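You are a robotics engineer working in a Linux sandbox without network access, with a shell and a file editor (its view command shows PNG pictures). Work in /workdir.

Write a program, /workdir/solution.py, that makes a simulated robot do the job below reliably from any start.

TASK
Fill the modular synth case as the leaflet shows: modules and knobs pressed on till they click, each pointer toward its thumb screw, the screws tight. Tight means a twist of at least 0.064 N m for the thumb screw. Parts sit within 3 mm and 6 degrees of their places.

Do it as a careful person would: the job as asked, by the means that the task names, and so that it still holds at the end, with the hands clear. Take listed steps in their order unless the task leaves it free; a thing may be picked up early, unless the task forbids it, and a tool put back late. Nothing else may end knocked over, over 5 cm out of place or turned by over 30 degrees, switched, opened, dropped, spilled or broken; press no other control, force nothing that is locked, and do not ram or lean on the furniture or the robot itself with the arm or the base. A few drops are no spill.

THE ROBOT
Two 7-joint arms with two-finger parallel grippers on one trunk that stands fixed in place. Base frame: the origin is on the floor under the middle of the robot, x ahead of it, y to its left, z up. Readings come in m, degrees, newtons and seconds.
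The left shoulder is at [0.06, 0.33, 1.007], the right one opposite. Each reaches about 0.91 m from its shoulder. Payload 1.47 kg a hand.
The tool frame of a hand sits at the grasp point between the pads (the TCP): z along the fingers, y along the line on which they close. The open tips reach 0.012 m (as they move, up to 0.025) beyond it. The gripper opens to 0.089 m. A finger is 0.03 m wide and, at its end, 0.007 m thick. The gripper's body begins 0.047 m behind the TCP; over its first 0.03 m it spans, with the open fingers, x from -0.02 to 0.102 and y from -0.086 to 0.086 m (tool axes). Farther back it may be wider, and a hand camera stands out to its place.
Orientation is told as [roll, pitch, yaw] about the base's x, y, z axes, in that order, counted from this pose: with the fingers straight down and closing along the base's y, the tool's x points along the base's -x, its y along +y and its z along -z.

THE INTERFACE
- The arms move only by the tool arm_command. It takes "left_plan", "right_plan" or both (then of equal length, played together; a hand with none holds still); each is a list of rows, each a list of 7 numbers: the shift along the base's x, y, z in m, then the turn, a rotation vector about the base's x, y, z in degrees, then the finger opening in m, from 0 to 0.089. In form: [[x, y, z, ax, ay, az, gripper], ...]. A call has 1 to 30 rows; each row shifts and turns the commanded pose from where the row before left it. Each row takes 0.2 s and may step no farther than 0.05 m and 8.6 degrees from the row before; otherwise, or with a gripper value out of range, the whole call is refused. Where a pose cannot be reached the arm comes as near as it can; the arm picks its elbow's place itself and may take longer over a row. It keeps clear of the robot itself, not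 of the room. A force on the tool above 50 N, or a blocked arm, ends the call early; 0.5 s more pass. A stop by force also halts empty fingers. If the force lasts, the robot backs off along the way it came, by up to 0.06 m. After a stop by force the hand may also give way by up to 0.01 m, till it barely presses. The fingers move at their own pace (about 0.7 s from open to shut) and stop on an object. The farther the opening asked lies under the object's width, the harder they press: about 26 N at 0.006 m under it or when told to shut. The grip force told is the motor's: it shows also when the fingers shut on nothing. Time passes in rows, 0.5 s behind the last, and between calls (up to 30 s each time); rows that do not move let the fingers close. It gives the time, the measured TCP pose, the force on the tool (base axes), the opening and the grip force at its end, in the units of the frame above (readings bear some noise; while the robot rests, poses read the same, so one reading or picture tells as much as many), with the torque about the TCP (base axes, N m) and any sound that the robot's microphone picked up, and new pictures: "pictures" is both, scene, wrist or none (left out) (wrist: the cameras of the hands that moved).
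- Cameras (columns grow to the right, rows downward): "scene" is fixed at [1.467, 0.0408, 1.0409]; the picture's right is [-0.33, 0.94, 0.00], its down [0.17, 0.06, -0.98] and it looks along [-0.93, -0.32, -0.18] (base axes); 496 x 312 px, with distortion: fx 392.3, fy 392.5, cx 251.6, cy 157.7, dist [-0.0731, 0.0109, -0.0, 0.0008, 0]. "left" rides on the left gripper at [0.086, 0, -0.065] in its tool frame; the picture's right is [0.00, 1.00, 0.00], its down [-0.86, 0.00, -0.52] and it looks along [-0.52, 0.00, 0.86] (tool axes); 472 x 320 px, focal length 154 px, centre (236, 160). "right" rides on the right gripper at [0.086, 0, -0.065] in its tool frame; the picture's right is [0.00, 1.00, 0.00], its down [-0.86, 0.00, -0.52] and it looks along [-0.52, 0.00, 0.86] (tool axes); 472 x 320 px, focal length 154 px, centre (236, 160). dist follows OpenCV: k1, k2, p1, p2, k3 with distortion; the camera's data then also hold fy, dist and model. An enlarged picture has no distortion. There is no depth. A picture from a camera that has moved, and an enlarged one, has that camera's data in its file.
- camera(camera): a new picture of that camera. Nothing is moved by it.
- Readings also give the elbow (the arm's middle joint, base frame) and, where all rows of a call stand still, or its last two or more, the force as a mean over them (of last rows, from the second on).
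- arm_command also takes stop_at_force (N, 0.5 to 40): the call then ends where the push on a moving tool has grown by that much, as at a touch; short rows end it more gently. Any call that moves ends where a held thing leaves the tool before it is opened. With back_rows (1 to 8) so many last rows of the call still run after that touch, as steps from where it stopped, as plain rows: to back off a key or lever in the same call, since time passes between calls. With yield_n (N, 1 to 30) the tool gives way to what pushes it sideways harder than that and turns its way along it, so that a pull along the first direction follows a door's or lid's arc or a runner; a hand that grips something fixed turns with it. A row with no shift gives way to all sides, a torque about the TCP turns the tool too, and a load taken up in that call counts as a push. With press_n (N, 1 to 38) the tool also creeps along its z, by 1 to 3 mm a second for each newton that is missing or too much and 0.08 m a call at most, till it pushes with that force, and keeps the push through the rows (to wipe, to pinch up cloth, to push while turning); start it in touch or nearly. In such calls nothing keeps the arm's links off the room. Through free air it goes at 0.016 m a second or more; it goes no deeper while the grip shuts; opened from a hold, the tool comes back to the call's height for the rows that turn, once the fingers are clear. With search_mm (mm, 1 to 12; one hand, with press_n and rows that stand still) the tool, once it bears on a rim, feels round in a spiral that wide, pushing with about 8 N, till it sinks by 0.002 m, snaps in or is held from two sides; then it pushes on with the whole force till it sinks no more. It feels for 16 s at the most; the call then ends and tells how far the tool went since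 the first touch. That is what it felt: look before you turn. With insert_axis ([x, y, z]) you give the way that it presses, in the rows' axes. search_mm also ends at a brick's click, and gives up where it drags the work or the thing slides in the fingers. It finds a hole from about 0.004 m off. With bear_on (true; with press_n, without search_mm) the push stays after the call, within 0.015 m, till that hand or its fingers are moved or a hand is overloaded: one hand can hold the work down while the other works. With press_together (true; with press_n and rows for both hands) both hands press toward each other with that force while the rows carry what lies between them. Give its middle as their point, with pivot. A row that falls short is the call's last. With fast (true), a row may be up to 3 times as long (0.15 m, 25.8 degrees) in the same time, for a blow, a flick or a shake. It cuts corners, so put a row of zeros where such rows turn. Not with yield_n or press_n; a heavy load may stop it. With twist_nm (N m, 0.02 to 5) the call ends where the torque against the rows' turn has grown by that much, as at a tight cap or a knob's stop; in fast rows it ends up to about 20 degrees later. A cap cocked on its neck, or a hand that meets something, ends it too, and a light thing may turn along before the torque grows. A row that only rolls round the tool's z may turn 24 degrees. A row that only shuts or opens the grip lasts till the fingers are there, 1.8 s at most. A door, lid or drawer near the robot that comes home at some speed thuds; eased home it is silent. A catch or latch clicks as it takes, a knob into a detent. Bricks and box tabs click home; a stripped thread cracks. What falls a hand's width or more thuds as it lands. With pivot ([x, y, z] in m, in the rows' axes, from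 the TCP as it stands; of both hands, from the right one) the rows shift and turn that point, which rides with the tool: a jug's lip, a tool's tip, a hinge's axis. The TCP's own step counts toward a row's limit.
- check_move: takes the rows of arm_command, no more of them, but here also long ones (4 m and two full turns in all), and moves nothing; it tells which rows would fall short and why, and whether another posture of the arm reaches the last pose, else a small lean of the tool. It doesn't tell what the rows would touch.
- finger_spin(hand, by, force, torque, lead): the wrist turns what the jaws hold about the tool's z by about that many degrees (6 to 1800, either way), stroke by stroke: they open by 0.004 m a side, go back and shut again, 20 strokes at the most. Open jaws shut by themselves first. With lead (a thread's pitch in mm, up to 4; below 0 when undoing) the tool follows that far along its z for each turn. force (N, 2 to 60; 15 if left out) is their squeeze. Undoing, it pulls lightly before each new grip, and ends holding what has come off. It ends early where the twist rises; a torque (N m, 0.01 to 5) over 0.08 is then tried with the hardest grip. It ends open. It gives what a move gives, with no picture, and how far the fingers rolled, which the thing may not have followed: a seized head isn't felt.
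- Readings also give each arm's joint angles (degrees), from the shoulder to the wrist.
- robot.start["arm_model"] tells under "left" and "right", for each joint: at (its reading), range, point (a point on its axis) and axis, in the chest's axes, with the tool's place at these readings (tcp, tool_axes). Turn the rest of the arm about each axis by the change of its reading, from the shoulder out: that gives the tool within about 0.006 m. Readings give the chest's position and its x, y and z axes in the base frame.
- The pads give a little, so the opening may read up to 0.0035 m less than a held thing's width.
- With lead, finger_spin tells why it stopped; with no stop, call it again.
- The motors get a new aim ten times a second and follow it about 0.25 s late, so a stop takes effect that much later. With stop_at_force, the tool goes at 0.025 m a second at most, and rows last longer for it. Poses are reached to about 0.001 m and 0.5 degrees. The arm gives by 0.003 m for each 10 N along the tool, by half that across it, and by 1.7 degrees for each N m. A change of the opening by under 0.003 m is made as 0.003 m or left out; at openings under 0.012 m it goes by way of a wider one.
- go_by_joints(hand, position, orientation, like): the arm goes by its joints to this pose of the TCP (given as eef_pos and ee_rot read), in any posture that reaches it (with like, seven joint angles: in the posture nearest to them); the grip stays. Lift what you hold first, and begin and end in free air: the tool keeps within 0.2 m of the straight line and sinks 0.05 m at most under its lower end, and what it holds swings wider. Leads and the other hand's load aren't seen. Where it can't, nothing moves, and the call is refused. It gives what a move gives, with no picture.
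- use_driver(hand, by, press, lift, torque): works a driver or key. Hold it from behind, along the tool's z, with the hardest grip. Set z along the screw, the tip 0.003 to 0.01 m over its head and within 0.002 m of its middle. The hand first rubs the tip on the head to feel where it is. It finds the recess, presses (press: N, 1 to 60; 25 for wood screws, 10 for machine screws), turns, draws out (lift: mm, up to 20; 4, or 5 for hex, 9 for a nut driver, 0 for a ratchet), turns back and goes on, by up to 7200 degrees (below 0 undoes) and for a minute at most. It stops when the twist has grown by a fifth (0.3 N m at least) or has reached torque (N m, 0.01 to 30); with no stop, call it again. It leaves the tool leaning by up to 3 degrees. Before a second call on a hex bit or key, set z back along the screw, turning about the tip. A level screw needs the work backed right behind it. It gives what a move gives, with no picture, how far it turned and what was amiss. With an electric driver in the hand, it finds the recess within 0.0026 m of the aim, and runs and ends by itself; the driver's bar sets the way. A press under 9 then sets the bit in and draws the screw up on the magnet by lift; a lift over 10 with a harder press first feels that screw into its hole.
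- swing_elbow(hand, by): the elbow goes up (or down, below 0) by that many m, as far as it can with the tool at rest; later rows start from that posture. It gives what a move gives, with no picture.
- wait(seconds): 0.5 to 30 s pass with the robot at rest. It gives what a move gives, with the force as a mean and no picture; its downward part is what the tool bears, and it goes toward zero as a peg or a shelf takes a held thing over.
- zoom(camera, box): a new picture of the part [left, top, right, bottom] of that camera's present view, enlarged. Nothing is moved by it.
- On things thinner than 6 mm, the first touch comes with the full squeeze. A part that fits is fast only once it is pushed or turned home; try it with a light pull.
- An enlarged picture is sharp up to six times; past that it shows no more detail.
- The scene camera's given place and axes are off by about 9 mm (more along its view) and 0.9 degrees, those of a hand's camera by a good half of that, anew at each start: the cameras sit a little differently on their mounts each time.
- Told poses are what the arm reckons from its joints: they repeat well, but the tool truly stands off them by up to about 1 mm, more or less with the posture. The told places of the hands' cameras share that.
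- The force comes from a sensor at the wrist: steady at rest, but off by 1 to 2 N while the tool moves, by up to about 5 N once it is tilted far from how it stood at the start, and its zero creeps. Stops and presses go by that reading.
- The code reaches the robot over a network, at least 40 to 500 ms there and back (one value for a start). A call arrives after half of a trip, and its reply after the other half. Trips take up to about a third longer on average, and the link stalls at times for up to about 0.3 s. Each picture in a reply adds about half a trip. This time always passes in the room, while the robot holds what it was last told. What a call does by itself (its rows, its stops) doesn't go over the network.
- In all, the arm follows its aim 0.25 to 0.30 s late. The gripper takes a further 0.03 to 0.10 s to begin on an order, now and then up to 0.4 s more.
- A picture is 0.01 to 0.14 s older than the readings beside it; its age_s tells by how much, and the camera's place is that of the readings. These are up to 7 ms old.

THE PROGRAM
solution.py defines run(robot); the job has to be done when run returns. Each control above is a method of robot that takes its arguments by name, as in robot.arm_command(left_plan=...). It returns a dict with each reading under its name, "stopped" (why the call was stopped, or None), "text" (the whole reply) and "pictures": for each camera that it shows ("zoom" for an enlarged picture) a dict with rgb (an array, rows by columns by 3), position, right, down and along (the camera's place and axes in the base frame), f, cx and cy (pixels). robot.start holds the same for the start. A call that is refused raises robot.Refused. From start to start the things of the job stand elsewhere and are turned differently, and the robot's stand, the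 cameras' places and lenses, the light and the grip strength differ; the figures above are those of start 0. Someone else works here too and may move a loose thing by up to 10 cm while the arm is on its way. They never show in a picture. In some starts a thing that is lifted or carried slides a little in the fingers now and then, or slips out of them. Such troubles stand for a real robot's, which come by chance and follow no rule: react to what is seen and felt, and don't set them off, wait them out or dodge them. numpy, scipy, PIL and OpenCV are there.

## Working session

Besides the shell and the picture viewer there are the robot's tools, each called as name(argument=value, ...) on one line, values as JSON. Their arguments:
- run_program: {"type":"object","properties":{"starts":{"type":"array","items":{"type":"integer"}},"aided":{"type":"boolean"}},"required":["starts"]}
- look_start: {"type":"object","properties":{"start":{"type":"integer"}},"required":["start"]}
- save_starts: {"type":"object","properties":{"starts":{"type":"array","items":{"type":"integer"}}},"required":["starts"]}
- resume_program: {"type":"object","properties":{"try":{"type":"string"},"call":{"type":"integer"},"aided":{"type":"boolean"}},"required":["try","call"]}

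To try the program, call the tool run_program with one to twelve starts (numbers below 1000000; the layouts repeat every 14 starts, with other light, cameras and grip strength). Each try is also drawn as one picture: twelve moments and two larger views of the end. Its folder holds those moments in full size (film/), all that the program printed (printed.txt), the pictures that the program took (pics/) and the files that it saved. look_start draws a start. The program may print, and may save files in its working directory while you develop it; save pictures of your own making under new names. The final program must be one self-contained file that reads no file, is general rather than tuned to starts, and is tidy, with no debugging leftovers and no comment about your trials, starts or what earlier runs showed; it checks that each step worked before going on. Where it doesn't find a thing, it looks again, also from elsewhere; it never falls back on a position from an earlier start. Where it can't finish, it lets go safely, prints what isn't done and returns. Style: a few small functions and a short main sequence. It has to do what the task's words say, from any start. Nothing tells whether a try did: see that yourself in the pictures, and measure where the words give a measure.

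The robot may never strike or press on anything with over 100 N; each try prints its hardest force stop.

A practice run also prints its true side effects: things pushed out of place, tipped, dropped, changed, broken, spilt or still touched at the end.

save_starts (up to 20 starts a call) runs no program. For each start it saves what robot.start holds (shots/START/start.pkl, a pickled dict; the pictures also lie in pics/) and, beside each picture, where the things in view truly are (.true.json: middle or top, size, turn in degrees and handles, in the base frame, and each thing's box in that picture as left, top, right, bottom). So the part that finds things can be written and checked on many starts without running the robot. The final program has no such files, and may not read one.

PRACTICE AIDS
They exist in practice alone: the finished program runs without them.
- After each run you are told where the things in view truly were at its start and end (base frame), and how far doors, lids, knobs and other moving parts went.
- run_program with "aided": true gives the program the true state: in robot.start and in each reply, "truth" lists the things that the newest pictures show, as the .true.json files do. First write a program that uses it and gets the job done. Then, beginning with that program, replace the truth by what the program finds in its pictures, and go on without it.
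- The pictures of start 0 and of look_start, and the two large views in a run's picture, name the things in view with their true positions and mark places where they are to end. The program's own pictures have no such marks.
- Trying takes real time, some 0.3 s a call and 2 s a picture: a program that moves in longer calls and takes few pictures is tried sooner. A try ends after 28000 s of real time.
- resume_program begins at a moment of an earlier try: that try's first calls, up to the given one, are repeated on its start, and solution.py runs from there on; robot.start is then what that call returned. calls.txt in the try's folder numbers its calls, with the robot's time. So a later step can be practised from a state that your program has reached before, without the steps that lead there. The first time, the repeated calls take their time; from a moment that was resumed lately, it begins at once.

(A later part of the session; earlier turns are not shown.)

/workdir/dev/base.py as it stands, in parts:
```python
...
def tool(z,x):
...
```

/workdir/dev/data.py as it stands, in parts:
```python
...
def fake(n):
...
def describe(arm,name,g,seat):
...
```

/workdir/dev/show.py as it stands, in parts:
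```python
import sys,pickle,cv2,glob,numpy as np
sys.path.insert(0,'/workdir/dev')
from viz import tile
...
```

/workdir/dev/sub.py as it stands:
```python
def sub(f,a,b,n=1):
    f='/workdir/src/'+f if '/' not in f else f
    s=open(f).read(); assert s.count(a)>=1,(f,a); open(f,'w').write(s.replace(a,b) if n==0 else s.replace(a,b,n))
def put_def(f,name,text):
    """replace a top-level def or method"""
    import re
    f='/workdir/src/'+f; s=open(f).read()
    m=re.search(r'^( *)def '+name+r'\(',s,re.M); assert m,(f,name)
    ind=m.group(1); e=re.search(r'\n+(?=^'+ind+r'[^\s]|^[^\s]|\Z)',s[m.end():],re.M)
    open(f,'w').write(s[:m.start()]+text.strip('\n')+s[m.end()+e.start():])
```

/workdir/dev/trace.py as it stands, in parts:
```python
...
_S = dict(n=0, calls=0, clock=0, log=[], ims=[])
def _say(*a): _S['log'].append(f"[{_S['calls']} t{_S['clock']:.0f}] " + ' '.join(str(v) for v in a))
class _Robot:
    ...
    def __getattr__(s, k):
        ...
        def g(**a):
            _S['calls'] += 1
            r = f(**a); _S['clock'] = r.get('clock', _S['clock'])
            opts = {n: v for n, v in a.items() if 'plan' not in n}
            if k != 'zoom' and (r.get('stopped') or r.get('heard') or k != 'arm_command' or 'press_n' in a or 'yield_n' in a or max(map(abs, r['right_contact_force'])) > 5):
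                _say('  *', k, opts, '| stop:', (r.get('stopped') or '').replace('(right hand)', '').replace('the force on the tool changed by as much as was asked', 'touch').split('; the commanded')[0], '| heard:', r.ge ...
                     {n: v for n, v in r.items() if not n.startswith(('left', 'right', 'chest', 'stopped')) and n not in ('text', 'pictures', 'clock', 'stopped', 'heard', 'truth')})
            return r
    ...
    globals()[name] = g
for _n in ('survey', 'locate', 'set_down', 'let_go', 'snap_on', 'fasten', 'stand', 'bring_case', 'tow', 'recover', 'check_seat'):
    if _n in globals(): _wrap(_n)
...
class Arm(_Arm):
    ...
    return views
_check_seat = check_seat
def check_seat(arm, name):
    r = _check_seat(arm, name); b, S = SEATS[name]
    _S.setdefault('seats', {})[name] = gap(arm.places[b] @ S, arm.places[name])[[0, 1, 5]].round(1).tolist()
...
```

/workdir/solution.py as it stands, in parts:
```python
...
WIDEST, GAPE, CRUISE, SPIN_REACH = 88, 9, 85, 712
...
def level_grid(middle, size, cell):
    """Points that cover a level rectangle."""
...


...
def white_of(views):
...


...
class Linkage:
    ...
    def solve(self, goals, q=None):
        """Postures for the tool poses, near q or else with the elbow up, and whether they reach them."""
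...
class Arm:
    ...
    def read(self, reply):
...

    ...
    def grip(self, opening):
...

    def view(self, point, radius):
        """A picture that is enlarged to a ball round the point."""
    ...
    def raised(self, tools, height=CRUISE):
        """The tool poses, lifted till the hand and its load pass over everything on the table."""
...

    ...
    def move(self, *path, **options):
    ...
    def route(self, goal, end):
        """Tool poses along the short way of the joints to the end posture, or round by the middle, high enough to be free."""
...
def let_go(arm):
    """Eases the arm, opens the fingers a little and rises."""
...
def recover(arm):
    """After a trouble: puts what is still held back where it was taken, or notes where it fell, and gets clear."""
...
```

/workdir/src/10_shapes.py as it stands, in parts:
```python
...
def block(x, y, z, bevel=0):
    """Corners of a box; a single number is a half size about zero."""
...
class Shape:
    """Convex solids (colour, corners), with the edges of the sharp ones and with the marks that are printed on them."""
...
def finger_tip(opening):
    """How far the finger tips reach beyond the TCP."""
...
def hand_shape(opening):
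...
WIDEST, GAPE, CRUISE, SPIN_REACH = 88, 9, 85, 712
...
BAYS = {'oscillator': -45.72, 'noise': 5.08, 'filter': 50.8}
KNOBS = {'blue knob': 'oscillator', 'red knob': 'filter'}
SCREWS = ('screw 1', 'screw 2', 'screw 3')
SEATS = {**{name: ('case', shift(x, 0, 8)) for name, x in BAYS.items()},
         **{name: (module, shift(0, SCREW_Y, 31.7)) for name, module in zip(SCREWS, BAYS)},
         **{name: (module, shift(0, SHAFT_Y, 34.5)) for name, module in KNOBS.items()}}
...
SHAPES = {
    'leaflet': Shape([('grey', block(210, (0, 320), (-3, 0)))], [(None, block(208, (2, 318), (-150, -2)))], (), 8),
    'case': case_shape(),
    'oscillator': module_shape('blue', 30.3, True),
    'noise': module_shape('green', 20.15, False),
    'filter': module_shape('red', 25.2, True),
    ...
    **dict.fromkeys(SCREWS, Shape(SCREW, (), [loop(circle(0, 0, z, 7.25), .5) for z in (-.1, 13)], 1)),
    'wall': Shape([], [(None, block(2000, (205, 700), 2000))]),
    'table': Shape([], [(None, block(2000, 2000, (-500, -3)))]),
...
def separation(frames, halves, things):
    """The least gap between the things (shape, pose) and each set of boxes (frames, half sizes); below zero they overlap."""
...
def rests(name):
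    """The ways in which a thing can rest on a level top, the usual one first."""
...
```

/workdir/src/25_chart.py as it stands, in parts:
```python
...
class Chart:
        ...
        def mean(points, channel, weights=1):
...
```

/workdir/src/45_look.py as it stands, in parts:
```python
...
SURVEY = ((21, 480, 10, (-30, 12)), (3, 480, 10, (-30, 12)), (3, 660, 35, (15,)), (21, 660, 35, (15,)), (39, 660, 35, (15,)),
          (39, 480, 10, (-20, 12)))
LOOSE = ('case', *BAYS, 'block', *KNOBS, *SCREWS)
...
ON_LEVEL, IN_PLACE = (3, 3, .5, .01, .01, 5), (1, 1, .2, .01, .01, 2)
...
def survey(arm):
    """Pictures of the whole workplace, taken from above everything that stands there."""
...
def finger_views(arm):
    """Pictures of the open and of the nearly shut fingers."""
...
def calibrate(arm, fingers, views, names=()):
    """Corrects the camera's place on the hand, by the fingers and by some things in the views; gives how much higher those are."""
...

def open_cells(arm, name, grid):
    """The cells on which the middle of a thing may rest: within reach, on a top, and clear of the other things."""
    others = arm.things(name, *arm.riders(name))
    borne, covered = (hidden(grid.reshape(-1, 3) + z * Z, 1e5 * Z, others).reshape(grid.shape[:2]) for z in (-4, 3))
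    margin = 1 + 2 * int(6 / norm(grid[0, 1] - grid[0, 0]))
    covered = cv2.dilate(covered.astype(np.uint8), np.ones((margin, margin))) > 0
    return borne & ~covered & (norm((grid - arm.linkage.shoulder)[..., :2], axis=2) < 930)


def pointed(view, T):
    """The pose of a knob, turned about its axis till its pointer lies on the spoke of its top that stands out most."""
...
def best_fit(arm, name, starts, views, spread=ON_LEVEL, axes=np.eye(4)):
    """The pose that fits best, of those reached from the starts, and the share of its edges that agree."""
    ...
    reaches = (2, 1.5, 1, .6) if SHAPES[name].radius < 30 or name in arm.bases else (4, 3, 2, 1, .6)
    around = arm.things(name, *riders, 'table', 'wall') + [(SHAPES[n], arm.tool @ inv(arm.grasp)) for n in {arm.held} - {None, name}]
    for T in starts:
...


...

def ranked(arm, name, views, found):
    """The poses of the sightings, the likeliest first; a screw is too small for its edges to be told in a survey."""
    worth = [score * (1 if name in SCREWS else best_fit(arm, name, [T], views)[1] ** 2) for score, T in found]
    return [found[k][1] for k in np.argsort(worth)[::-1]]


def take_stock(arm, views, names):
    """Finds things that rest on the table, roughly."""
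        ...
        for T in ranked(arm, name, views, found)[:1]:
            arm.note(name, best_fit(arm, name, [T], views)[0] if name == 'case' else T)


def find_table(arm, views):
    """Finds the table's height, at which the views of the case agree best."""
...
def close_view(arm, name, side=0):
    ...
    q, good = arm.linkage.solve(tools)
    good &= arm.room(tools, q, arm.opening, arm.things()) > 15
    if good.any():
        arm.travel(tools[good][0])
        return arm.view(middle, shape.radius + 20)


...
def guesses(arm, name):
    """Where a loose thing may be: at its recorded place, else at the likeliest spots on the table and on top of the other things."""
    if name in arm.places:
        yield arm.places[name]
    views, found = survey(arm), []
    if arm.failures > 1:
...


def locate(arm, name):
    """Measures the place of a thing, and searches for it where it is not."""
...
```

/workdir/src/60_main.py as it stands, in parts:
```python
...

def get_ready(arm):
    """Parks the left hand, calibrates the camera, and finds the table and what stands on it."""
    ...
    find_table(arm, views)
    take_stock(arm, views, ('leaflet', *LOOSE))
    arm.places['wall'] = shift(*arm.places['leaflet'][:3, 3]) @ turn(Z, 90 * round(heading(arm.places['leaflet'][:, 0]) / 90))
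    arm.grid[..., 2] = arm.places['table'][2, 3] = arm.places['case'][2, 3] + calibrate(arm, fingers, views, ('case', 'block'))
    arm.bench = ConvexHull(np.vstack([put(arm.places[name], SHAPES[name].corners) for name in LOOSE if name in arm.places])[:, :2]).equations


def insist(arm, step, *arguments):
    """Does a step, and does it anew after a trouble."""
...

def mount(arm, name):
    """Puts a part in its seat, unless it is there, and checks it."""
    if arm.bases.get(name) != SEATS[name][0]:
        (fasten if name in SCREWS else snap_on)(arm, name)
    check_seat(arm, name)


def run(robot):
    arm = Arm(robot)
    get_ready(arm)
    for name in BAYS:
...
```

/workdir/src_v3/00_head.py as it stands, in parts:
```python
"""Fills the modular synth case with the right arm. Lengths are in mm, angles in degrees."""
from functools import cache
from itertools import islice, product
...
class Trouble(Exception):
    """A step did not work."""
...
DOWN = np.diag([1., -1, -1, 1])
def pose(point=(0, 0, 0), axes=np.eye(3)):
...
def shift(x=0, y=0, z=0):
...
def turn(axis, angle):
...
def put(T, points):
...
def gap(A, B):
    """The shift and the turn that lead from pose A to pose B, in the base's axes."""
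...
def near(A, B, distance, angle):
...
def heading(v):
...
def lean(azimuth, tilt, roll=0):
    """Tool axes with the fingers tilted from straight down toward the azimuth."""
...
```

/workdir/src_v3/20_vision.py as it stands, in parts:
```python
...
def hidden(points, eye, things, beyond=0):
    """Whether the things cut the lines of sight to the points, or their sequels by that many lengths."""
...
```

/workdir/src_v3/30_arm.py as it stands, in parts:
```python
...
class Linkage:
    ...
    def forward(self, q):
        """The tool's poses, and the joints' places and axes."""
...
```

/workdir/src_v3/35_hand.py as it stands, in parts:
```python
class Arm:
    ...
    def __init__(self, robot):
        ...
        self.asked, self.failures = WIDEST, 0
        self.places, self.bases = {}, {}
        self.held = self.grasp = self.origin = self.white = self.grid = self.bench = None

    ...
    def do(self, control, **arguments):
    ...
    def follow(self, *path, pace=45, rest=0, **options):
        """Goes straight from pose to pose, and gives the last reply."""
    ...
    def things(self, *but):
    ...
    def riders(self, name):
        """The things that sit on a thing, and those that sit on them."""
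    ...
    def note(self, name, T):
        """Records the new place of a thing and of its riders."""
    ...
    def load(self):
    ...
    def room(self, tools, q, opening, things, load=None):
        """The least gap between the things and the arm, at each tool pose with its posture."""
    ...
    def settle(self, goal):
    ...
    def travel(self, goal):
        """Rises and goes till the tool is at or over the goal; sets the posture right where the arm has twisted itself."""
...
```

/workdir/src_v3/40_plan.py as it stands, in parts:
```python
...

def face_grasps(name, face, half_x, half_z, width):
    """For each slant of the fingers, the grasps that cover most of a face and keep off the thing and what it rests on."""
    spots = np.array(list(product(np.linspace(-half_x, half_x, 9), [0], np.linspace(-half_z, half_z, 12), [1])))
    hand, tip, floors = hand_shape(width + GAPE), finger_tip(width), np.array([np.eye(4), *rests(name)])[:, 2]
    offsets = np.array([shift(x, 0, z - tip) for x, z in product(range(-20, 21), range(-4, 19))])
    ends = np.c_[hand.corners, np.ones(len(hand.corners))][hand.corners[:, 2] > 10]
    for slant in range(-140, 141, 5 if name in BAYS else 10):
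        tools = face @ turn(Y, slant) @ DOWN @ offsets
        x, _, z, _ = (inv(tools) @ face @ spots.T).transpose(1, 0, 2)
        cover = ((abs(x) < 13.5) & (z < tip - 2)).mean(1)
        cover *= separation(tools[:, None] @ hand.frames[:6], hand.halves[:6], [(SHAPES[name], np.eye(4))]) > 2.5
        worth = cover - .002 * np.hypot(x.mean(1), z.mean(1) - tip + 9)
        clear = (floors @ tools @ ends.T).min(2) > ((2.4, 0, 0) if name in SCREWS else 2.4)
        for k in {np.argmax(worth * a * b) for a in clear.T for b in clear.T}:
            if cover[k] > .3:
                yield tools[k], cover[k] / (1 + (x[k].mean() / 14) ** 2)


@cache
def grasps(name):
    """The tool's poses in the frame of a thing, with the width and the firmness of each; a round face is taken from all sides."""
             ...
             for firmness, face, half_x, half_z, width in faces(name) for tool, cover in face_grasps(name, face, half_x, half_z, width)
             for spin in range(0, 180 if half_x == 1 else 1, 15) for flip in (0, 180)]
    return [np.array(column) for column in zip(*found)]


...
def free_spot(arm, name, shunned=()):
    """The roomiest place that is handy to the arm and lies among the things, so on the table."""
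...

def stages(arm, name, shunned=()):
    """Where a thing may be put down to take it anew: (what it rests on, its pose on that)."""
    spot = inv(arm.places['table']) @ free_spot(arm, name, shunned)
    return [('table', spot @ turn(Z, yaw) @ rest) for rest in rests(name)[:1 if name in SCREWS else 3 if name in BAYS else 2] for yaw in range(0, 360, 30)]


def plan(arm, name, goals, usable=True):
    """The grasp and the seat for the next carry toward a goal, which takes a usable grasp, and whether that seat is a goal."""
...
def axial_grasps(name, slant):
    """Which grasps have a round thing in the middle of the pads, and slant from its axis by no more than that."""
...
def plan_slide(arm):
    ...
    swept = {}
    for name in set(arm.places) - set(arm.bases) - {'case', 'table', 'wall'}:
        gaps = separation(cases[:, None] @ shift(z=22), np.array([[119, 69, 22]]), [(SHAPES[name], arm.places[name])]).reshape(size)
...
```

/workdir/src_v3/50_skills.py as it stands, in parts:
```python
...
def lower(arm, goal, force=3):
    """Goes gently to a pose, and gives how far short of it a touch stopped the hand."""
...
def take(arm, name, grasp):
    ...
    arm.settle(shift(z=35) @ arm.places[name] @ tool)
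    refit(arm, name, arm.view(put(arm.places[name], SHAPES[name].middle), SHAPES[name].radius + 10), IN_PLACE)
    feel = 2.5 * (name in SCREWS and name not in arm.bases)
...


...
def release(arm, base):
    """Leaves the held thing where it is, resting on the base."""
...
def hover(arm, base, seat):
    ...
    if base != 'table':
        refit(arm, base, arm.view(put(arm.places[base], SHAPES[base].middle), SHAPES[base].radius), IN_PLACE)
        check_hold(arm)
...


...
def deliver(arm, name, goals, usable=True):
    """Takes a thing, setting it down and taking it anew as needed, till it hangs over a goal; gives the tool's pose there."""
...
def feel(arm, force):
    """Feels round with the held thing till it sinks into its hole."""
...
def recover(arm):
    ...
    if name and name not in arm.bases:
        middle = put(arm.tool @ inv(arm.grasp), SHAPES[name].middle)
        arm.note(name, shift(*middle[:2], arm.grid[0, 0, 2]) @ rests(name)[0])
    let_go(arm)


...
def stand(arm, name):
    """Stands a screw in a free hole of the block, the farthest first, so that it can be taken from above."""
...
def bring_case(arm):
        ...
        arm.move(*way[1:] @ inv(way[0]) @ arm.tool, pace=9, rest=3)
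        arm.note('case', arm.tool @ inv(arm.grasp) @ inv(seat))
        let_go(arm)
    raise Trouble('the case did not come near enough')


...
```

```bash
cd /workdir && cat > /tmp/ed.py <<'EOF'
import sys; sys.path.insert(0,'/workdir/dev')
from sub import *
sub('10_shapes.py',"    'wall': Shape([]","    'fence': Shape([], [(None, block((-2000, 0), (0, 320), (-150, 0)))]),\n    'wall': Shape([]")
# grasps
put_def('40_plan.py','face_grasps','''
def face_grasps(name, face, half_x, half_z, width):
    """For each slant of the fingers, the grasps that cover most of a face and keep off the thing and what it rests on."""
    spots = np.array(list(product(np.linspace(-half_x, half_x, 9), [0], np.linspace(-half_z, half_z, 12), [1])))
    hand, tip, floors = hand_shape(width + GAPE), finger_tip(width), np.array([np.eye(4), *rests(name)])[:, 2]
    offsets = np.array([shift(x, 0, z - tip) for x, z in product(range(-20, 21), range(-4, 19))])
    ends = np.c_[hand.corners, np.ones(len(hand.corners))][hand.corners[:, 2] > 10]
    for slant in range(-140, 141, 5) if name in BAYS else range(-180, 1 if half_x == 1 else 180, 10):
        tools = face @ turn(Y, slant) @ DOWN @ offsets
        x, _, z, _ = (inv(tools) @ face @ spots.T).transpose(1, 0, 2)
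        cover = ((abs(x) < 13.5) & (z < tip - 2)).mean(1)
        cover *= separation(tools[:, None] @ hand.frames[:6], hand.halves[:6], [(SHAPES[name], np.eye(4))]) > 2.5
        worth = cover - .002 * np.hypot(x.mean(1), z.mean(1) - tip + 9)
        clear = (floors @ tools @ ends.T).min(2) > ((2.4, 0, 0) if name in SCREWS else 2.4)
        sides = [True, x.mean(1) > 10, x.mean(1) < -10][:3 if name not in BAYS and slant % 90 == 0 else 1]
        for k in {np.argmax(worth * a * b * side) for a in clear.T for b in clear.T for side in sides}:
            if cover[k] > .3:
                yield tools[k], cover[k] / (1 + (x[k].mean() / 14) ** 2)
''')
sub('40_plan.py',"range(0, 180 if half_x == 1 else 1, 15)","range(0, 360 if half_x == 1 else 1, 15)")
put_def('40_plan.py','stages','''
def stages(arm, name, shunned=()):
    """Where a thing may be put down to take it anew, in its usual way first: (what it rests on, its pose on that)."""
    spot = inv(arm.places['table']) @ free_spot(arm, name, shunned)
    ways = [rest @ turn(Z, roll) for rest in rests(name) for roll in range(0, 360 if name not in BAYS and abs(rest[2, 2]) < .5 else 1, 30)]
    return [('table', spot @ turn(Z, yaw) @ way) for way in ways for yaw in range(0, 360, 30)]
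''')
sub('40_plan.py',"{'case', 'table', 'wall'}","{'case', 'table', 'wall', 'fence'}")
# looking
put_def('45_look.py','open_cells','''
def open_cells(arm, name, grid):
    """The cells on which the middle of a thing may rest: within reach, on a wide top, and clear of the other things."""
    others = arm.things(name, *arm.riders(name))
    borne = hidden(grid.reshape(-1, 3) - 4 * Z, 1e5 * Z, [thing for thing in others if thing[0].radius > 30])
    covered = hidden(grid.reshape(-1, 3) + 3 * Z, 1e5 * Z, others).reshape(grid.shape[:2])
    margin = 1 + 2 * int(6 / norm(grid[0, 1] - grid[0, 0]))
    covered = cv2.dilate(covered.astype(np.uint8), np.ones((margin, margin))) > 0
    return borne.reshape(covered.shape) & ~covered & (norm((grid - arm.linkage.shoulder)[..., :2], axis=2) < 930)
''')
sub('45_look.py',"arm.things(name, *riders, 'table', 'wall')","arm.things(name, *riders, 'table', 'wall', 'fence')")
sub('60_main.py',"""    take_stock(arm, views, ('leaflet', *LOOSE))
    arm.places['wall'] = shift(*arm.places['leaflet'][:3, 3]) @ turn(Z, 90 * round(heading(arm.places['leaflet'][:, 0]) / 90))
""","""    take_stock(arm, views, ['leaflet'])
    arm.places['wall'] = shift(*arm.places['leaflet'][:3, 3]) @ turn(Z, 90 * round(heading(arm.places['leaflet'][:, 0]) / 90))
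    arm.places['fence'] = arm.places['wall'] @ rests('leaflet')[0]
    take_stock(arm, views, LOOSE)
""")
put_def('45_look.py','refit','''
def refit(arm, name, view):
    """Corrects the recorded place of a thing by a view, which has to show it, or the case that it sits in, there."""
    T, share = best_fit(arm, name, [arm.places[name]], [view], IN_PLACE)
    if share > .55:
        arm.note(name, T)
    elif arm.bases.get(name) == 'case':
        refit(arm, 'case', view)
    else:
        raise Trouble(f'the {name} is no longer where it was')
''')
sub('50_skills.py',"SHAPES[name].radius + 10), IN_PLACE)","SHAPES[name].radius + 10))")
sub('50_skills.py',"SHAPES[base].radius), IN_PLACE)","SHAPES[base].radius))")
sub('45_look.py',"""    good &= arm.room(tools, q, arm.opening, arm.things()) > 15
    if good.any():
        arm.travel(tools[good][0])
""","""    good &= arm.room(tools, q, arm.opening, arm.things()) > 15
    if good.any():
        arm.travel(tools[np.argmax(good * (1 + (arm.room(tools, q, arm.opening, arm.things(*LOOSE, 'table')) > 40)))])
""")
sub('45_look.py',"""def ranked(arm, name, views, found):
    \"\"\"The poses of the sightings, the likeliest first; a screw is too small for its edges to be told in a survey.\"\"\"
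    worth = [score * (1 if name in SCREWS else best_fit(arm, name, [T], views)[1] ** 2) for score, T in found]
""","""def ranked(arm, name, views, found):
    \"\"\"The poses of the sightings, the likeliest first; a screw is too small for its edges to be told in a survey.\"\"\"
    worth = [score * (1 if name in SCREWS else best_fit(arm, name, [T], views)[1] ** 2) for score, T in found]
""")
# skills
put_def('50_skills.py','snap_on','''
def press(arm, force):
    arm.follow(shift(z=-45) @ arm.tool, pace=4, stop_at_force=force)


def clicked(arm):
    return arm.sounds.rfind('snap') > arm.sounds.rfind('pop')


def snap_on(arm, name):
    """Presses a module into its bay, or a knob on its shaft, till it clicks."""
    base, seat = SEATS[name]
    locate(arm, 'case')
    goal = deliver(arm, name, [(base, seat)], name in BAYS or axial_grasps(name, 45))
    arm.sounds = ''
    on_rim = lower(arm, goal) > (18 if name in BAYS else 8.5)
    for force in (25, 32):
        if on_rim:
            feel(arm, force)
        if not clicked(arm):
            press(arm, force)
        on_rim = not clicked(arm)
    if 'snap' in arm.sounds:
        release(arm, base)
    if not clicked(arm):
        raise Trouble(f'the {name} did not click')
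''')
put_def('50_skills.py','check_seat','''
def sits_well(arm, name):
    """Looks whether a part is in its seat and, unless it is a screw, turned the right way."""
    base, seat = SEATS[name]
    locate(arm, 'case')
    arm.note(name, arm.places[base] @ seat)
    arm.bases[name] = base
    locate(arm, name)
    return near(arm.places[name], arm.places[base] @ seat, 4, 181 if name in SCREWS else 4)
''')
sub('50_skills.py',"""        arm.note('case', arm.tool @ inv(arm.grasp) @ inv(seat))
""","""        arm.note('case', arm.tool @ inv(arm.grasp) @ inv(seat))
        arm.follow(rest=3, yield_n=2)
        press(arm, 25)
""")
put_def('50_skills.py','fasten','''
def catches(arm):
    """Gives the held screw a first turn, and tries by a light pull whether the thread has taken it."""
    arm.follow(arm.tool @ inv(arm.grasp) @ turn(Z, -50) @ arm.grasp, rest=1)
    before = arm.tool
    arm.follow(shift(z=12) @ before, pace=1.5, stop_at_force=4)
    return gap(before, arm.tool)[2] < 1.5


def fasten(arm, name):
    """Screws a thumb screw into its module till it is tight."""
    base, seat = SEATS[name]
    if arm.bases.get(name) != 'block':
        stand(arm, name)
    locate(arm, 'case')
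    goal = deliver(arm, name, [(base, seat @ turn(Z, a)) for a in range(0, 360, 30)], axial_grasps(name, 1))
    for missed in range(3):
        if lower(arm, goal) > 7 or missed:
            feel(arm, 8)
        if catches(arm):
            break
        arm.settle(shift(z=14) @ goal)
    else:
        raise Trouble(f'the {name} did not find its thread')
    for _ in range(5):
        stopped = arm.do('finger_spin', hand='right', by=1800, lead=.7, torque=.1)['stopped']
        if 'rose to the torque' in str(stopped):
            arm.asked = arm.opening
            return release(arm, base)
        if arm.opening < 5:
            break
    raise Trouble(f'the {name} did not get tight')
''')
sub('50_skills.py',"""        middle = put(arm.tool @ inv(arm.grasp), SHAPES[name].middle)
        arm.note(name, shift(*middle[:2], arm.grid[0, 0, 2]) @ rests(name)[0])
""","""        T = arm.tool @ inv(arm.grasp)
        arm.note(name, shift(z=arm.grid[0, 0, 2] - put(T, SHAPES[name].corners)[:, 2].min()) @ T)
""")
put_def('60_main.py','mount','''
def mount(arm, name):
    """Puts a part in its seat, unless it is fast there already, and checks it."""
    if name not in arm.fast:
        (fasten if name in SCREWS else snap_on)(arm, name)
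        arm.fast.add(name)
    if not sits_well(arm, name):
        arm.fast.remove(name)
        raise Trouble(f'the {name} does not sit well')
''')
sub('30_arm.py',"x","x") if False else None
sub('35_hand.py',"self.places, self.bases = {}, {}","self.places, self.bases, self.fast = {}, {}, set()")
sub('/workdir/dev/trace.py',"'check_seat'):","'sits_well'):")
sub('/workdir/dev/trace.py',"""_check_seat = check_seat
def check_seat(arm, name):
    r = _check_seat(arm, name)""","""_sits_well = sits_well
def sits_well(arm, name):
    r = _sits_well(arm, name)""")
sub('/workdir/dev/trace.py',"""            r = f(**a); _S['clock']""","""            arm = _S.get('arm')
            if k == 'go_by_joints' and 'leaflet' in arm.places:
                q = np.linspace(arm.joints, a['like'], 15); P = arm.linkage.forward(q)[0]
                _say('  SWING', arm.joints.round(), np.round(a['like']), 'dev', norm(P[:, :3, 3] - arm.tool[:3, 3], axis=1).max().round(), 'room', arm.room(P, q, arm.opening, arm.things(), arm.load()).min().round(), 'leaf', arm.room(P, q, arm.opening, arm.things(*LOOSE, 'table')).min().round())
                a0 = dict(a)
            r = f(**a); _S['clock']""")
sub('/workdir/dev/trace.py',"if 'plan' not in n}","if 'plan' not in n and k != 'go_by_joints'}")
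EOF
python /tmp/ed.py; cd dev; cat > t5.py <<'EOF'
from t2 import *
for name in ('screw 1','blue knob'):
    G,w,f=grasps(name);print(name,len(G))
    for s in (0,3):
        arm=fake(s)
        for m in BAYS: arm.places[m]=arm.places['case']@SEATS[m][1];arm.bases[m]='case'
        arm.note('case',shift(-40)@arm.places['case'])
        for tag,spot in (('free',free_spot(arm,name)),('wall',arm.places['case']@shift(0,-66.7-10.5,0)),('top',arm.places['case']@shift(-45,-45,39.7))):
          for rest in rests(name):
           for yaw in (0,90) if abs(rest[2,2])<.5 else (0,):
            arm.places[name]=spot@turn(Z,yaw)@rest;out=[];t=time.time()
            for k in range(4):
                if name in SCREWS: r=plan(arm,name,[('block', shift(0,0,16) @ shift(z=-3) @ turn(Z, a) @ turn(Y, 5) @ shift(z=4)) for a in range(0, 360, 15)])
                else: r=plan(arm,name,[SEATS[name]],axial_grasps(name,45))
                if not r: out.append('NONE');break
                out.append(describe(arm,name,r[0],r[1])+f'({r[1][1][2,2]:.0f})')
                if r[2]: break
                arm.places[name]=arm.places[r[1][0]]@r[1][1]
            print(s,tag,f'{rest[2,2]:.0f}',yaw,' | '.join(out),f'{time.time()-t:.0f}s',flush=True)
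        break
EOF
python t5.py
```

```text
screw 1 4260
0 free 0 0 w16 c0.4 t10>75@-105 block(1) 0s
0 free 0 90 w16 c0.4 t10>75@-105 block(1) 0s
0 free -1 0 NONE 15s
0 wall 0 0 w21 c0.2 t0>0@15 table(0) | w16 c0.4 t10>75@-105 block(1) 15s
0 wall 0 90 w16 c0.4 t0>0@0 table(0) | w16 c0.4 t10>75@-105 block(1) 15s
0 wall -1 0 NONE 15s
0 top 0 0 NONE 0s
0 top 0 90 NONE 0s
0 top -1 0 NONE 1s
blue knob 4212
0 free 1 0 w20 c0.8 t0>0@0 oscillator(1) 1s
0 free 0 0 NONE 4s
0 free 0 90 NONE 4s
0 free -1 0 NONE 4s
0 wall 1 0 w20 c0.5 t0>0@0 table(1) | w20 c0.8 t0>0@0 oscillator(1) 5s
0 wall 0 0 NONE 4s
0 wall 0 90 NONE 4s
0 wall -1 0 NONE 4s
0 top 1 0 w20 c0.8 t0>0@0 oscillator(1) 1s
0 top 0 0 NONE 4s
0 top 0 90 NONE 4s
0 top -1 0 NONE 4s
```

```bash
cd /workdir && cat > /tmp/ed.py <<'EOF'
import sys; sys.path.insert(0,'/workdir/dev')
from sub import *
put_def('10_shapes.py','rests','''
def rests(name, teetering=False):
    """The ways in which a thing can rest on a level top, the usual one first; also those from which it tips into one of them."""
    tilts = {**dict.fromkeys(SCREWS, [90, 180] + teetering * [115]), **dict.fromkeys(KNOBS, [0, 90, 180] + teetering * [25, 115]),
             **dict.fromkeys(BAYS, [0, 85, -85])}
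    ways, shape = [turn(Y, a) for a in tilts.get(name, [0])], SHAPES[name]
    if name == 'leaflet':
        return [turn(X, 56)]
    return [shift(*-put(T, shape.middle)[:2], -put(T, shape.corners)[:, 2].min()) @ T for T in ways]
''')
sub('40_plan.py',"np.array([np.eye(4), *rests(name)])[:, 2]","np.array([np.eye(4), *rests(name, True)])[:, 2]")
sub('40_plan.py',"clear = (floors @ tools @ ends.T).min(2) > ((2.4, 0, 0) if name in SCREWS else 2.4)","clear = (floors @ tools @ ends.T).min(2) > ((2.4, 0, 0, 0) if name in SCREWS else 2.4)")
sub('40_plan.py',"for rest in rests(name) for roll in range(0, 360 if name not in BAYS and abs(rest[2, 2]) < .5 else 1, 30)]","for rest in rests(name, True) for roll in range(0, 360 if name not in BAYS and abs(rest[2, 2]) < .99 else 1, 30)]")
sub('40_plan.py',"range(0, 360 if half_x == 1 else 1, 15)","range(0, 360 if half_x == 1 else 1, 15 if name in KNOBS else 30)")
EOF
python /tmp/ed.py; cd dev; sed -i "s/f'({r\[1\]\[1\]\[2,2\]:.0f})'/f'({np.degrees(np.arccos(r[1][1][2,2])):.0f})'/; s/arm.places\[name\]=arm.places\[r\[1\]\[0\]\]@r\[1\]\[1\]/arm.places[name]=settled(name,arm.places[r[1][0]]@r[1][1])/" t5.py; sed -i '1a def settled(name,T):\n    R=min(rests(name),key=lambda R:abs(R[2,2]-T[2,2]));return shift(*put(T,SHAPES[name].middle)[:2],730)@turn(Z,heading(T[:3,2]) if abs(T[2,2])<.99 else heading(T[:3,0]))@R' t5.py; sed -i 's/shift(-45,-45,39.7)/shift(-25,10,39.7)/' t5.py; /usr/bin/time -f %MKB python t5.py
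```

```text
bash: /usr/bin/time: No such file or directory
```

```bash
cd /workdir/dev; echo "import resource;print(resource.getrusage(0).ru_maxrss//1000,'MB')" >> t5.py; python t5.py
```

```text
screw 1 3092
0 free 0 0 w16 c0.4 t10>75@-105 block(5) 0s
0 free 0 90 w16 c0.4 t10>75@-105 block(5) 0s
0 free -1 0 w16 c0.6 t0>65@120 table(115) | w16 c0.4 t10>75@-105 block(5) 14s
0 wall 0 0 w21 c0.2 t0>0@15 table(90) | w16 c0.4 t10>75@-105 block(5) 13s
0 wall 0 90 w16 c0.4 t0>0@0 table(90) | w16 c0.4 t10>75@-105 block(5) 12s
0 wall -1 0 w16 c0.6 t0>0@15 table(180) | w16 c0.6 t0>65@120 table(115) | w16 c0.4 t10>75@-105 block(5) 25s
0 top 0 0 w16 c1.0 t0>0@0 table(90) | w16 c0.4 t10>75@-105 block(5) 12s
0 top 0 90 w21 c0.1 t30>0@-0 table(90) | w16 c0.4 t10>75@-105 block(5) 12s
0 top -1 0 NONE 0s
blue knob 7916
0 free 1 0 w20 c0.8 t0>0@0 oscillator(0) 1s
0 free 0 0 w20 c0.8 t10>55@120 table(25) | w20 c0.8 t0>0@0 oscillator(0) 13s
0 free 0 90 w20 c0.8 t10>55@120 table(25) | w20 c0.8 t0>0@0 oscillator(0) 13s
0 free -1 0 w20 c0.5 t10>55@120 table(115) | w20 c0.8 t10>55@120 table(25) | w20 c0.8 t0>0@0 oscillator(0) 24s
0 wall 1 0 w20 c0.5 t0>0@0 table(0) | w20 c0.8 t0>0@0 oscillator(0) 13s
0 wall 0 0 w17 c0.2 t0>0@15 table(90) | w20 c0.8 t10>55@120 table(25) | w20 c0.8 t0>0@0 oscillator(0) 24s
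0 wall 0 90 w20 c0.4 t0>0@0 table(90) | w20 c0.8 t10>55@120 table(25) | w20 c0.8 t0>0@0 oscillator(0) 23s
0 wall -1 0 w20 c0.5 t0>65@120 table(115) | w20 c0.8 t10>55@120 table(25) | w20 c0.8 t0>0@0 oscillator(0) 24s
0 top 1 0 w20 c0.7 t0>0@0 table(0) | w20 c0.8 t0>0@0 oscillator(0) 14s
0 top 0 0 w20 c0.8 t0>65@120 table(25) | w20 c0.8 t0>0@0 oscillator(0) 12s
0 top 0 90 w17 c0.4 t20>20@-90 table(90) | w20 c0.8 t10>55@120 table(25) | w20 c0.8 t0>0@0 oscillator(0) 23s
0 top -1 0 w20 c0.7 t0>65@120 table(115) | w20 c0.8 t10>55@120 table(25) | w20 c0.8 t0>0@0 oscillator(0) 25s
776 MB
```

```bash
cd /workdir && cat > /tmp/ed.py <<'EOF'
import sys; sys.path.insert(0,'/workdir/dev')
from sub import *
sub('40_plan.py',"        clear = (floors @ tools @ ends.T).min(2) > ((2.4, 0, 0, 0) if name in SCREWS else 2.4)\n","        heights = (floors @ tools @ ends.T).min(2).T\n        clear = [*heights > 2.4, *heights > (0 if name in SCREWS else 2.4)]\n")
sub('40_plan.py',"for a in clear.T for b in clear.T","for a in clear for b in clear")
put_def('40_plan.py','stages','''
def stages(arm, name, shunned=()):
    """Where a thing may be put down to take it anew, in its usual way first: (what it rests on, its pose on that)."""
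    spot = inv(arm.places['table']) @ free_spot(arm, name, shunned)
    return [('table', spot @ turn(Z, yaw) @ rest) for rest in rests(name, True) for yaw in range(0, 360, 30)]
''')
EOF
python /tmp/ed.py; cd dev; python t5.py
```

```text
Traceback (most recent call last):
  File "/workdir/dev/t5.py", line 1, in <module>
    from t2 import *
  File "/workdir/dev/t2.py", line 1, in <module>
    from surv import *
  File "/workdir/dev/surv.py", line 1, in <module>
    from ims import *
  File "/workdir/dev/ims.py", line 1, in <module>
    from data import *
  File "/workdir/dev/data.py", line 1, in <module>
    from lib import *
  File "/workdir/dev/lib.py", line 4, in <module>
    exec(compile(open(f).read(), f, 'exec'))
         ~~~~~~~^^^^^^^^^^^^^^^^^^^^^^^^^^^
  File "/workdir/src/40_plan.py", line 26
    clear = [*heights > 2.4, *heights > (0 if name in SCREWS else 2.4)]
                      ^
SyntaxError: invalid syntax
```

```bash
cd /workdir && sed -i 's/clear = \[\*heights > 2.4, \*heights > (0 if name in SCREWS else 2.4)\]/clear = np.vstack([heights > 2.4, heights > (0 if name in SCREWS else 2.4)])/' src/40_plan.py; cd dev; python t5.py
```

```text
screw 1 7334
0 free 0 0 w16 c0.4 t10>75@-105 block(5) 1s
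0 free 0 90 w16 c0.4 t10>75@-105 block(5) 1s
0 free -1 0 w16 c0.6 t0>65@120 table(115) | w16 c0.4 t10>75@-105 block(5) 31s
0 wall 0 0 w21 c0.2 t0>0@15 table(90) | w16 c0.4 t10>75@-105 block(5) 30s
0 wall 0 90 w16 c0.4 t0>0@0 table(90) | w16 c0.4 t10>75@-105 block(5) 29s
0 wall -1 0 w16 c0.6 t0>0@15 table(180) | w16 c0.6 t0>65@120 table(115) | w16 c0.4 t10>75@-105 block(5) 56s
0 top 0 0 w16 c1.0 t0>0@0 table(90) | w16 c0.4 t10>75@-105 block(5) 29s
0 top 0 90 w21 c0.2 t10>10@-120 table(90) | w16 c0.4 t10>75@-105 block(5) 29s
0 top -1 0 w16 c0.6 t0>65@120 table(115) | w16 c0.4 t10>75@-105 block(5) 28s
blue knob 7916
0 free 1 0 w20 c0.8 t0>0@0 oscillator(0) 1s
0 free 0 0 w20 c0.8 t10>55@120 table(25) | w20 c0.8 t0>0@0 oscillator(0) 9s
0 free 0 90 w20 c0.8 t10>55@120 table(25) | w20 c0.8 t0>0@0 oscillator(0) 9s
0 free -1 0 w20 c0.5 t10>55@120 table(115) | w20 c0.8 t10>55@120 table(25) | w20 c0.8 t0>0@0 oscillator(0) 18s
0 wall 1 0 w20 c0.5 t0>0@0 table(0) | w20 c0.8 t0>0@0 oscillator(0) 11s
0 wall 0 0 w17 c0.2 t0>0@15 table(90) | w20 c0.8 t10>55@120 table(25) | w20 c0.8 t0>0@0 oscillator(0) 18s
0 wall 0 90 w20 c0.4 t0>0@0 table(90) | w20 c0.8 t10>55@120 table(25) | w20 c0.8 t0>0@0 oscillator(0) 17s
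0 wall -1 0 w20 c0.5 t0>0@15 table(180) | w20 c0.5 t10>55@120 table(115) | w20 c0.8 t10>55@120 table(25) | w20 c0.8 t0>0@0 oscillator(0) 25s
0 top 1 0 w20 c0.7 t0>0@0 table(0) | w20 c0.8 t0>0@0 oscillator(0) 10s
0 top 0 0 w20 c0.8 t0>65@120 table(25) | w20 c0.8 t0>0@0 oscillator(0) 9s
0 top 0 90 w17 c0.4 t20>20@-90 table(90) | w20 c0.8 t10>55@120 table(25) | w20 c0.8 t0>0@0 oscillator(0) 17s
0 top -1 0 w20 c0.7 t0>65@120 table(115) | w20 c0.8 t10>55@120 table(25) | w20 c0.8 t0>0@0 oscillator(0) 17s
567 MB
```

```bash
cd /workdir && cat > /tmp/ed.py <<'EOF'
import sys; sys.path.insert(0,'/workdir/dev')
from sub import *
sub('45_look.py',"""            arm.note(name, best_fit(arm, name, [T], views)[0] if name == 'case' else T)
""","""            arm.note(name, best_fit(arm, name, [T], views)[0] if name == 'case' else T)
        if name not in arm.places:
            raise Trouble(f'the {name} was not found')
""")
sub('45_look.py',"""    if name in arm.places:
        yield arm.places[name]
""","""    yield arm.places[name]
""")
sub('60_main.py'," for name in LOOSE if name in arm.places])"," for name in LOOSE])")
sub('00_head.py',"from functools","from contextlib import suppress\nfrom functools")
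put_def('60_main.py','run','''
def withdraw(arm):
    """Puts down what is still held and takes the hand up, clear of everything."""
    with suppress(Trouble):
        recover(arm)
    with suppress(Trouble):
        if arm.held:
            lower(arm, shift(z=-CRUISE) @ arm.tool)
            let_go(arm)
        arm.travel(overhead(arm, 21, 480, 10))


def run(robot):
    arm = Arm(robot)
    try:
        insist(arm, get_ready)
        for name in BAYS:
            insist(arm, mount, name)
        for name in SCREWS:
            insist(arm, stand, name)
        insist(arm, bring_case)
        for name in (*SCREWS, *KNOBS):
            insist(arm, mount, name)
    except Trouble as trouble:
        print(f'Stopped, as {trouble}. Not done:', ', '.join(name for name in SEATS if name not in arm.fast))
    withdraw(arm)
''')
put_def('45_look.py','survey','''
def overhead(arm, azimuth, radius, tilt):
    """A pose of the tool above everything that stands on the table."""
    return shift(*arm.linkage.shoulder) @ turn(Z, azimuth) @ shift(radius, 0, 55) @ lean(0, tilt)


def survey(arm):
    """Pictures of the whole workplace."""
    views = []
    for azimuth, radius, tilt, aims in SURVEY:
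        arm.travel(overhead(arm, azimuth, radius, tilt))
        views += [arm.view((arm.tool @ arm.mount)[:3, 3] + put(turn(Z, azimuth), (aim, 0, -100)), 43) for aim in aims]
    return views
''')
put_def('60_main.py','get_ready','''
def park(arm):
    """Takes the left hand out of the way, and the right one up over the table."""
    step = (np.array([.35, .45, 1.1]) - arm.robot.start['left_eef_pos']) / 16
    arm.do('arm_command', left_plan=[[*step.tolist(), 0, 0, 0, WIDEST / 1000]] * 16)
    arm.follow(pose(overhead(arm, 21, 480, 10)[:3, 3], arm.tool[:3, :3]))


def get_ready(arm):
    """Calibrates the camera, and finds the table and what stands on it."""
    shoulder = arm.linkage.shoulder
    arm.places = {'table': shift(z=shoulder[2] - 80)}
    fingers, views = finger_views(arm), survey(arm)
    calibrate(arm, fingers, views)
    arm.white, arm.grid = white_of(views), level_grid(shoulder + (620, 170, 0), (330, 440), 2.5)
    find_table(arm, views)
    take_stock(arm, views, ['leaflet'])
    arm.places['wall'] = shift(*arm.places['leaflet'][:3, 3]) @ turn(Z, 90 * round(heading(arm.places['leaflet'][:, 0]) / 90))
    arm.places['fence'] = arm.places['wall'] @ rests('leaflet')[0]
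    take_stock(arm, views, LOOSE)
    arm.grid[..., 2] = arm.places['table'][2, 3] = arm.places['case'][2, 3] + calibrate(arm, fingers, views, ('case', 'block'))
    arm.bench = ConvexHull(np.vstack([put(arm.places[name], SHAPES[name].corners) for name in LOOSE])[:, :2]).equations
''')
sub('60_main.py',"        insist(arm, get_ready)\n","        park(arm)\n        insist(arm, get_ready)\n")
EOF
python /tmp/ed.py; cat > dev/drop.py <<'EOF'

# ---- injected drops
_hover = hover
_D = dict(count={})
def hover(arm, base, seat):
    rng = _D.setdefault('rng', np.random.default_rng(int(_time.time() * 1000) % 2 ** 31))
    name = arm.held
    if base != 'table' and _D['count'].get(name, 0) < 1 and rng.random() < DROP_P.get(name, DROP_P['']):
        _D['count'][name] = 1
        goal = arm.places[base] @ seat @ arm.grasp
        (end,), _ = arm.linkage.solve(arm.raised([goal])); path = arm.route(goal, end)
        k = int(len(path) * rng.random() ** .6)
        arm.move(path[0], pace=20)
        if k > 1: arm.move(*path[1:k])
        arm.asked = arm.opening + 10; arm.follow(*path[k:k + 3]); arm.grip(0)
        _say('DROP', name, k, len(path), arm.tool[:3, 3])
        _S.setdefault('troubles', []).append(f"[{_S['calls']}] DROP {name}")
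        raise Trouble('dropped')
    return _hover(arm, base, seat)
DROP_P = {'': .3, 'oscillator': .7, 'noise': .7, 'filter': .7, 'blue knob': .8, 'red knob': .8}
EOF
./build.sh dev/trace.py dev/drop.py; python -c "import ast;ast.parse(open('solution.py').read())"
```

```text
(no output)
```

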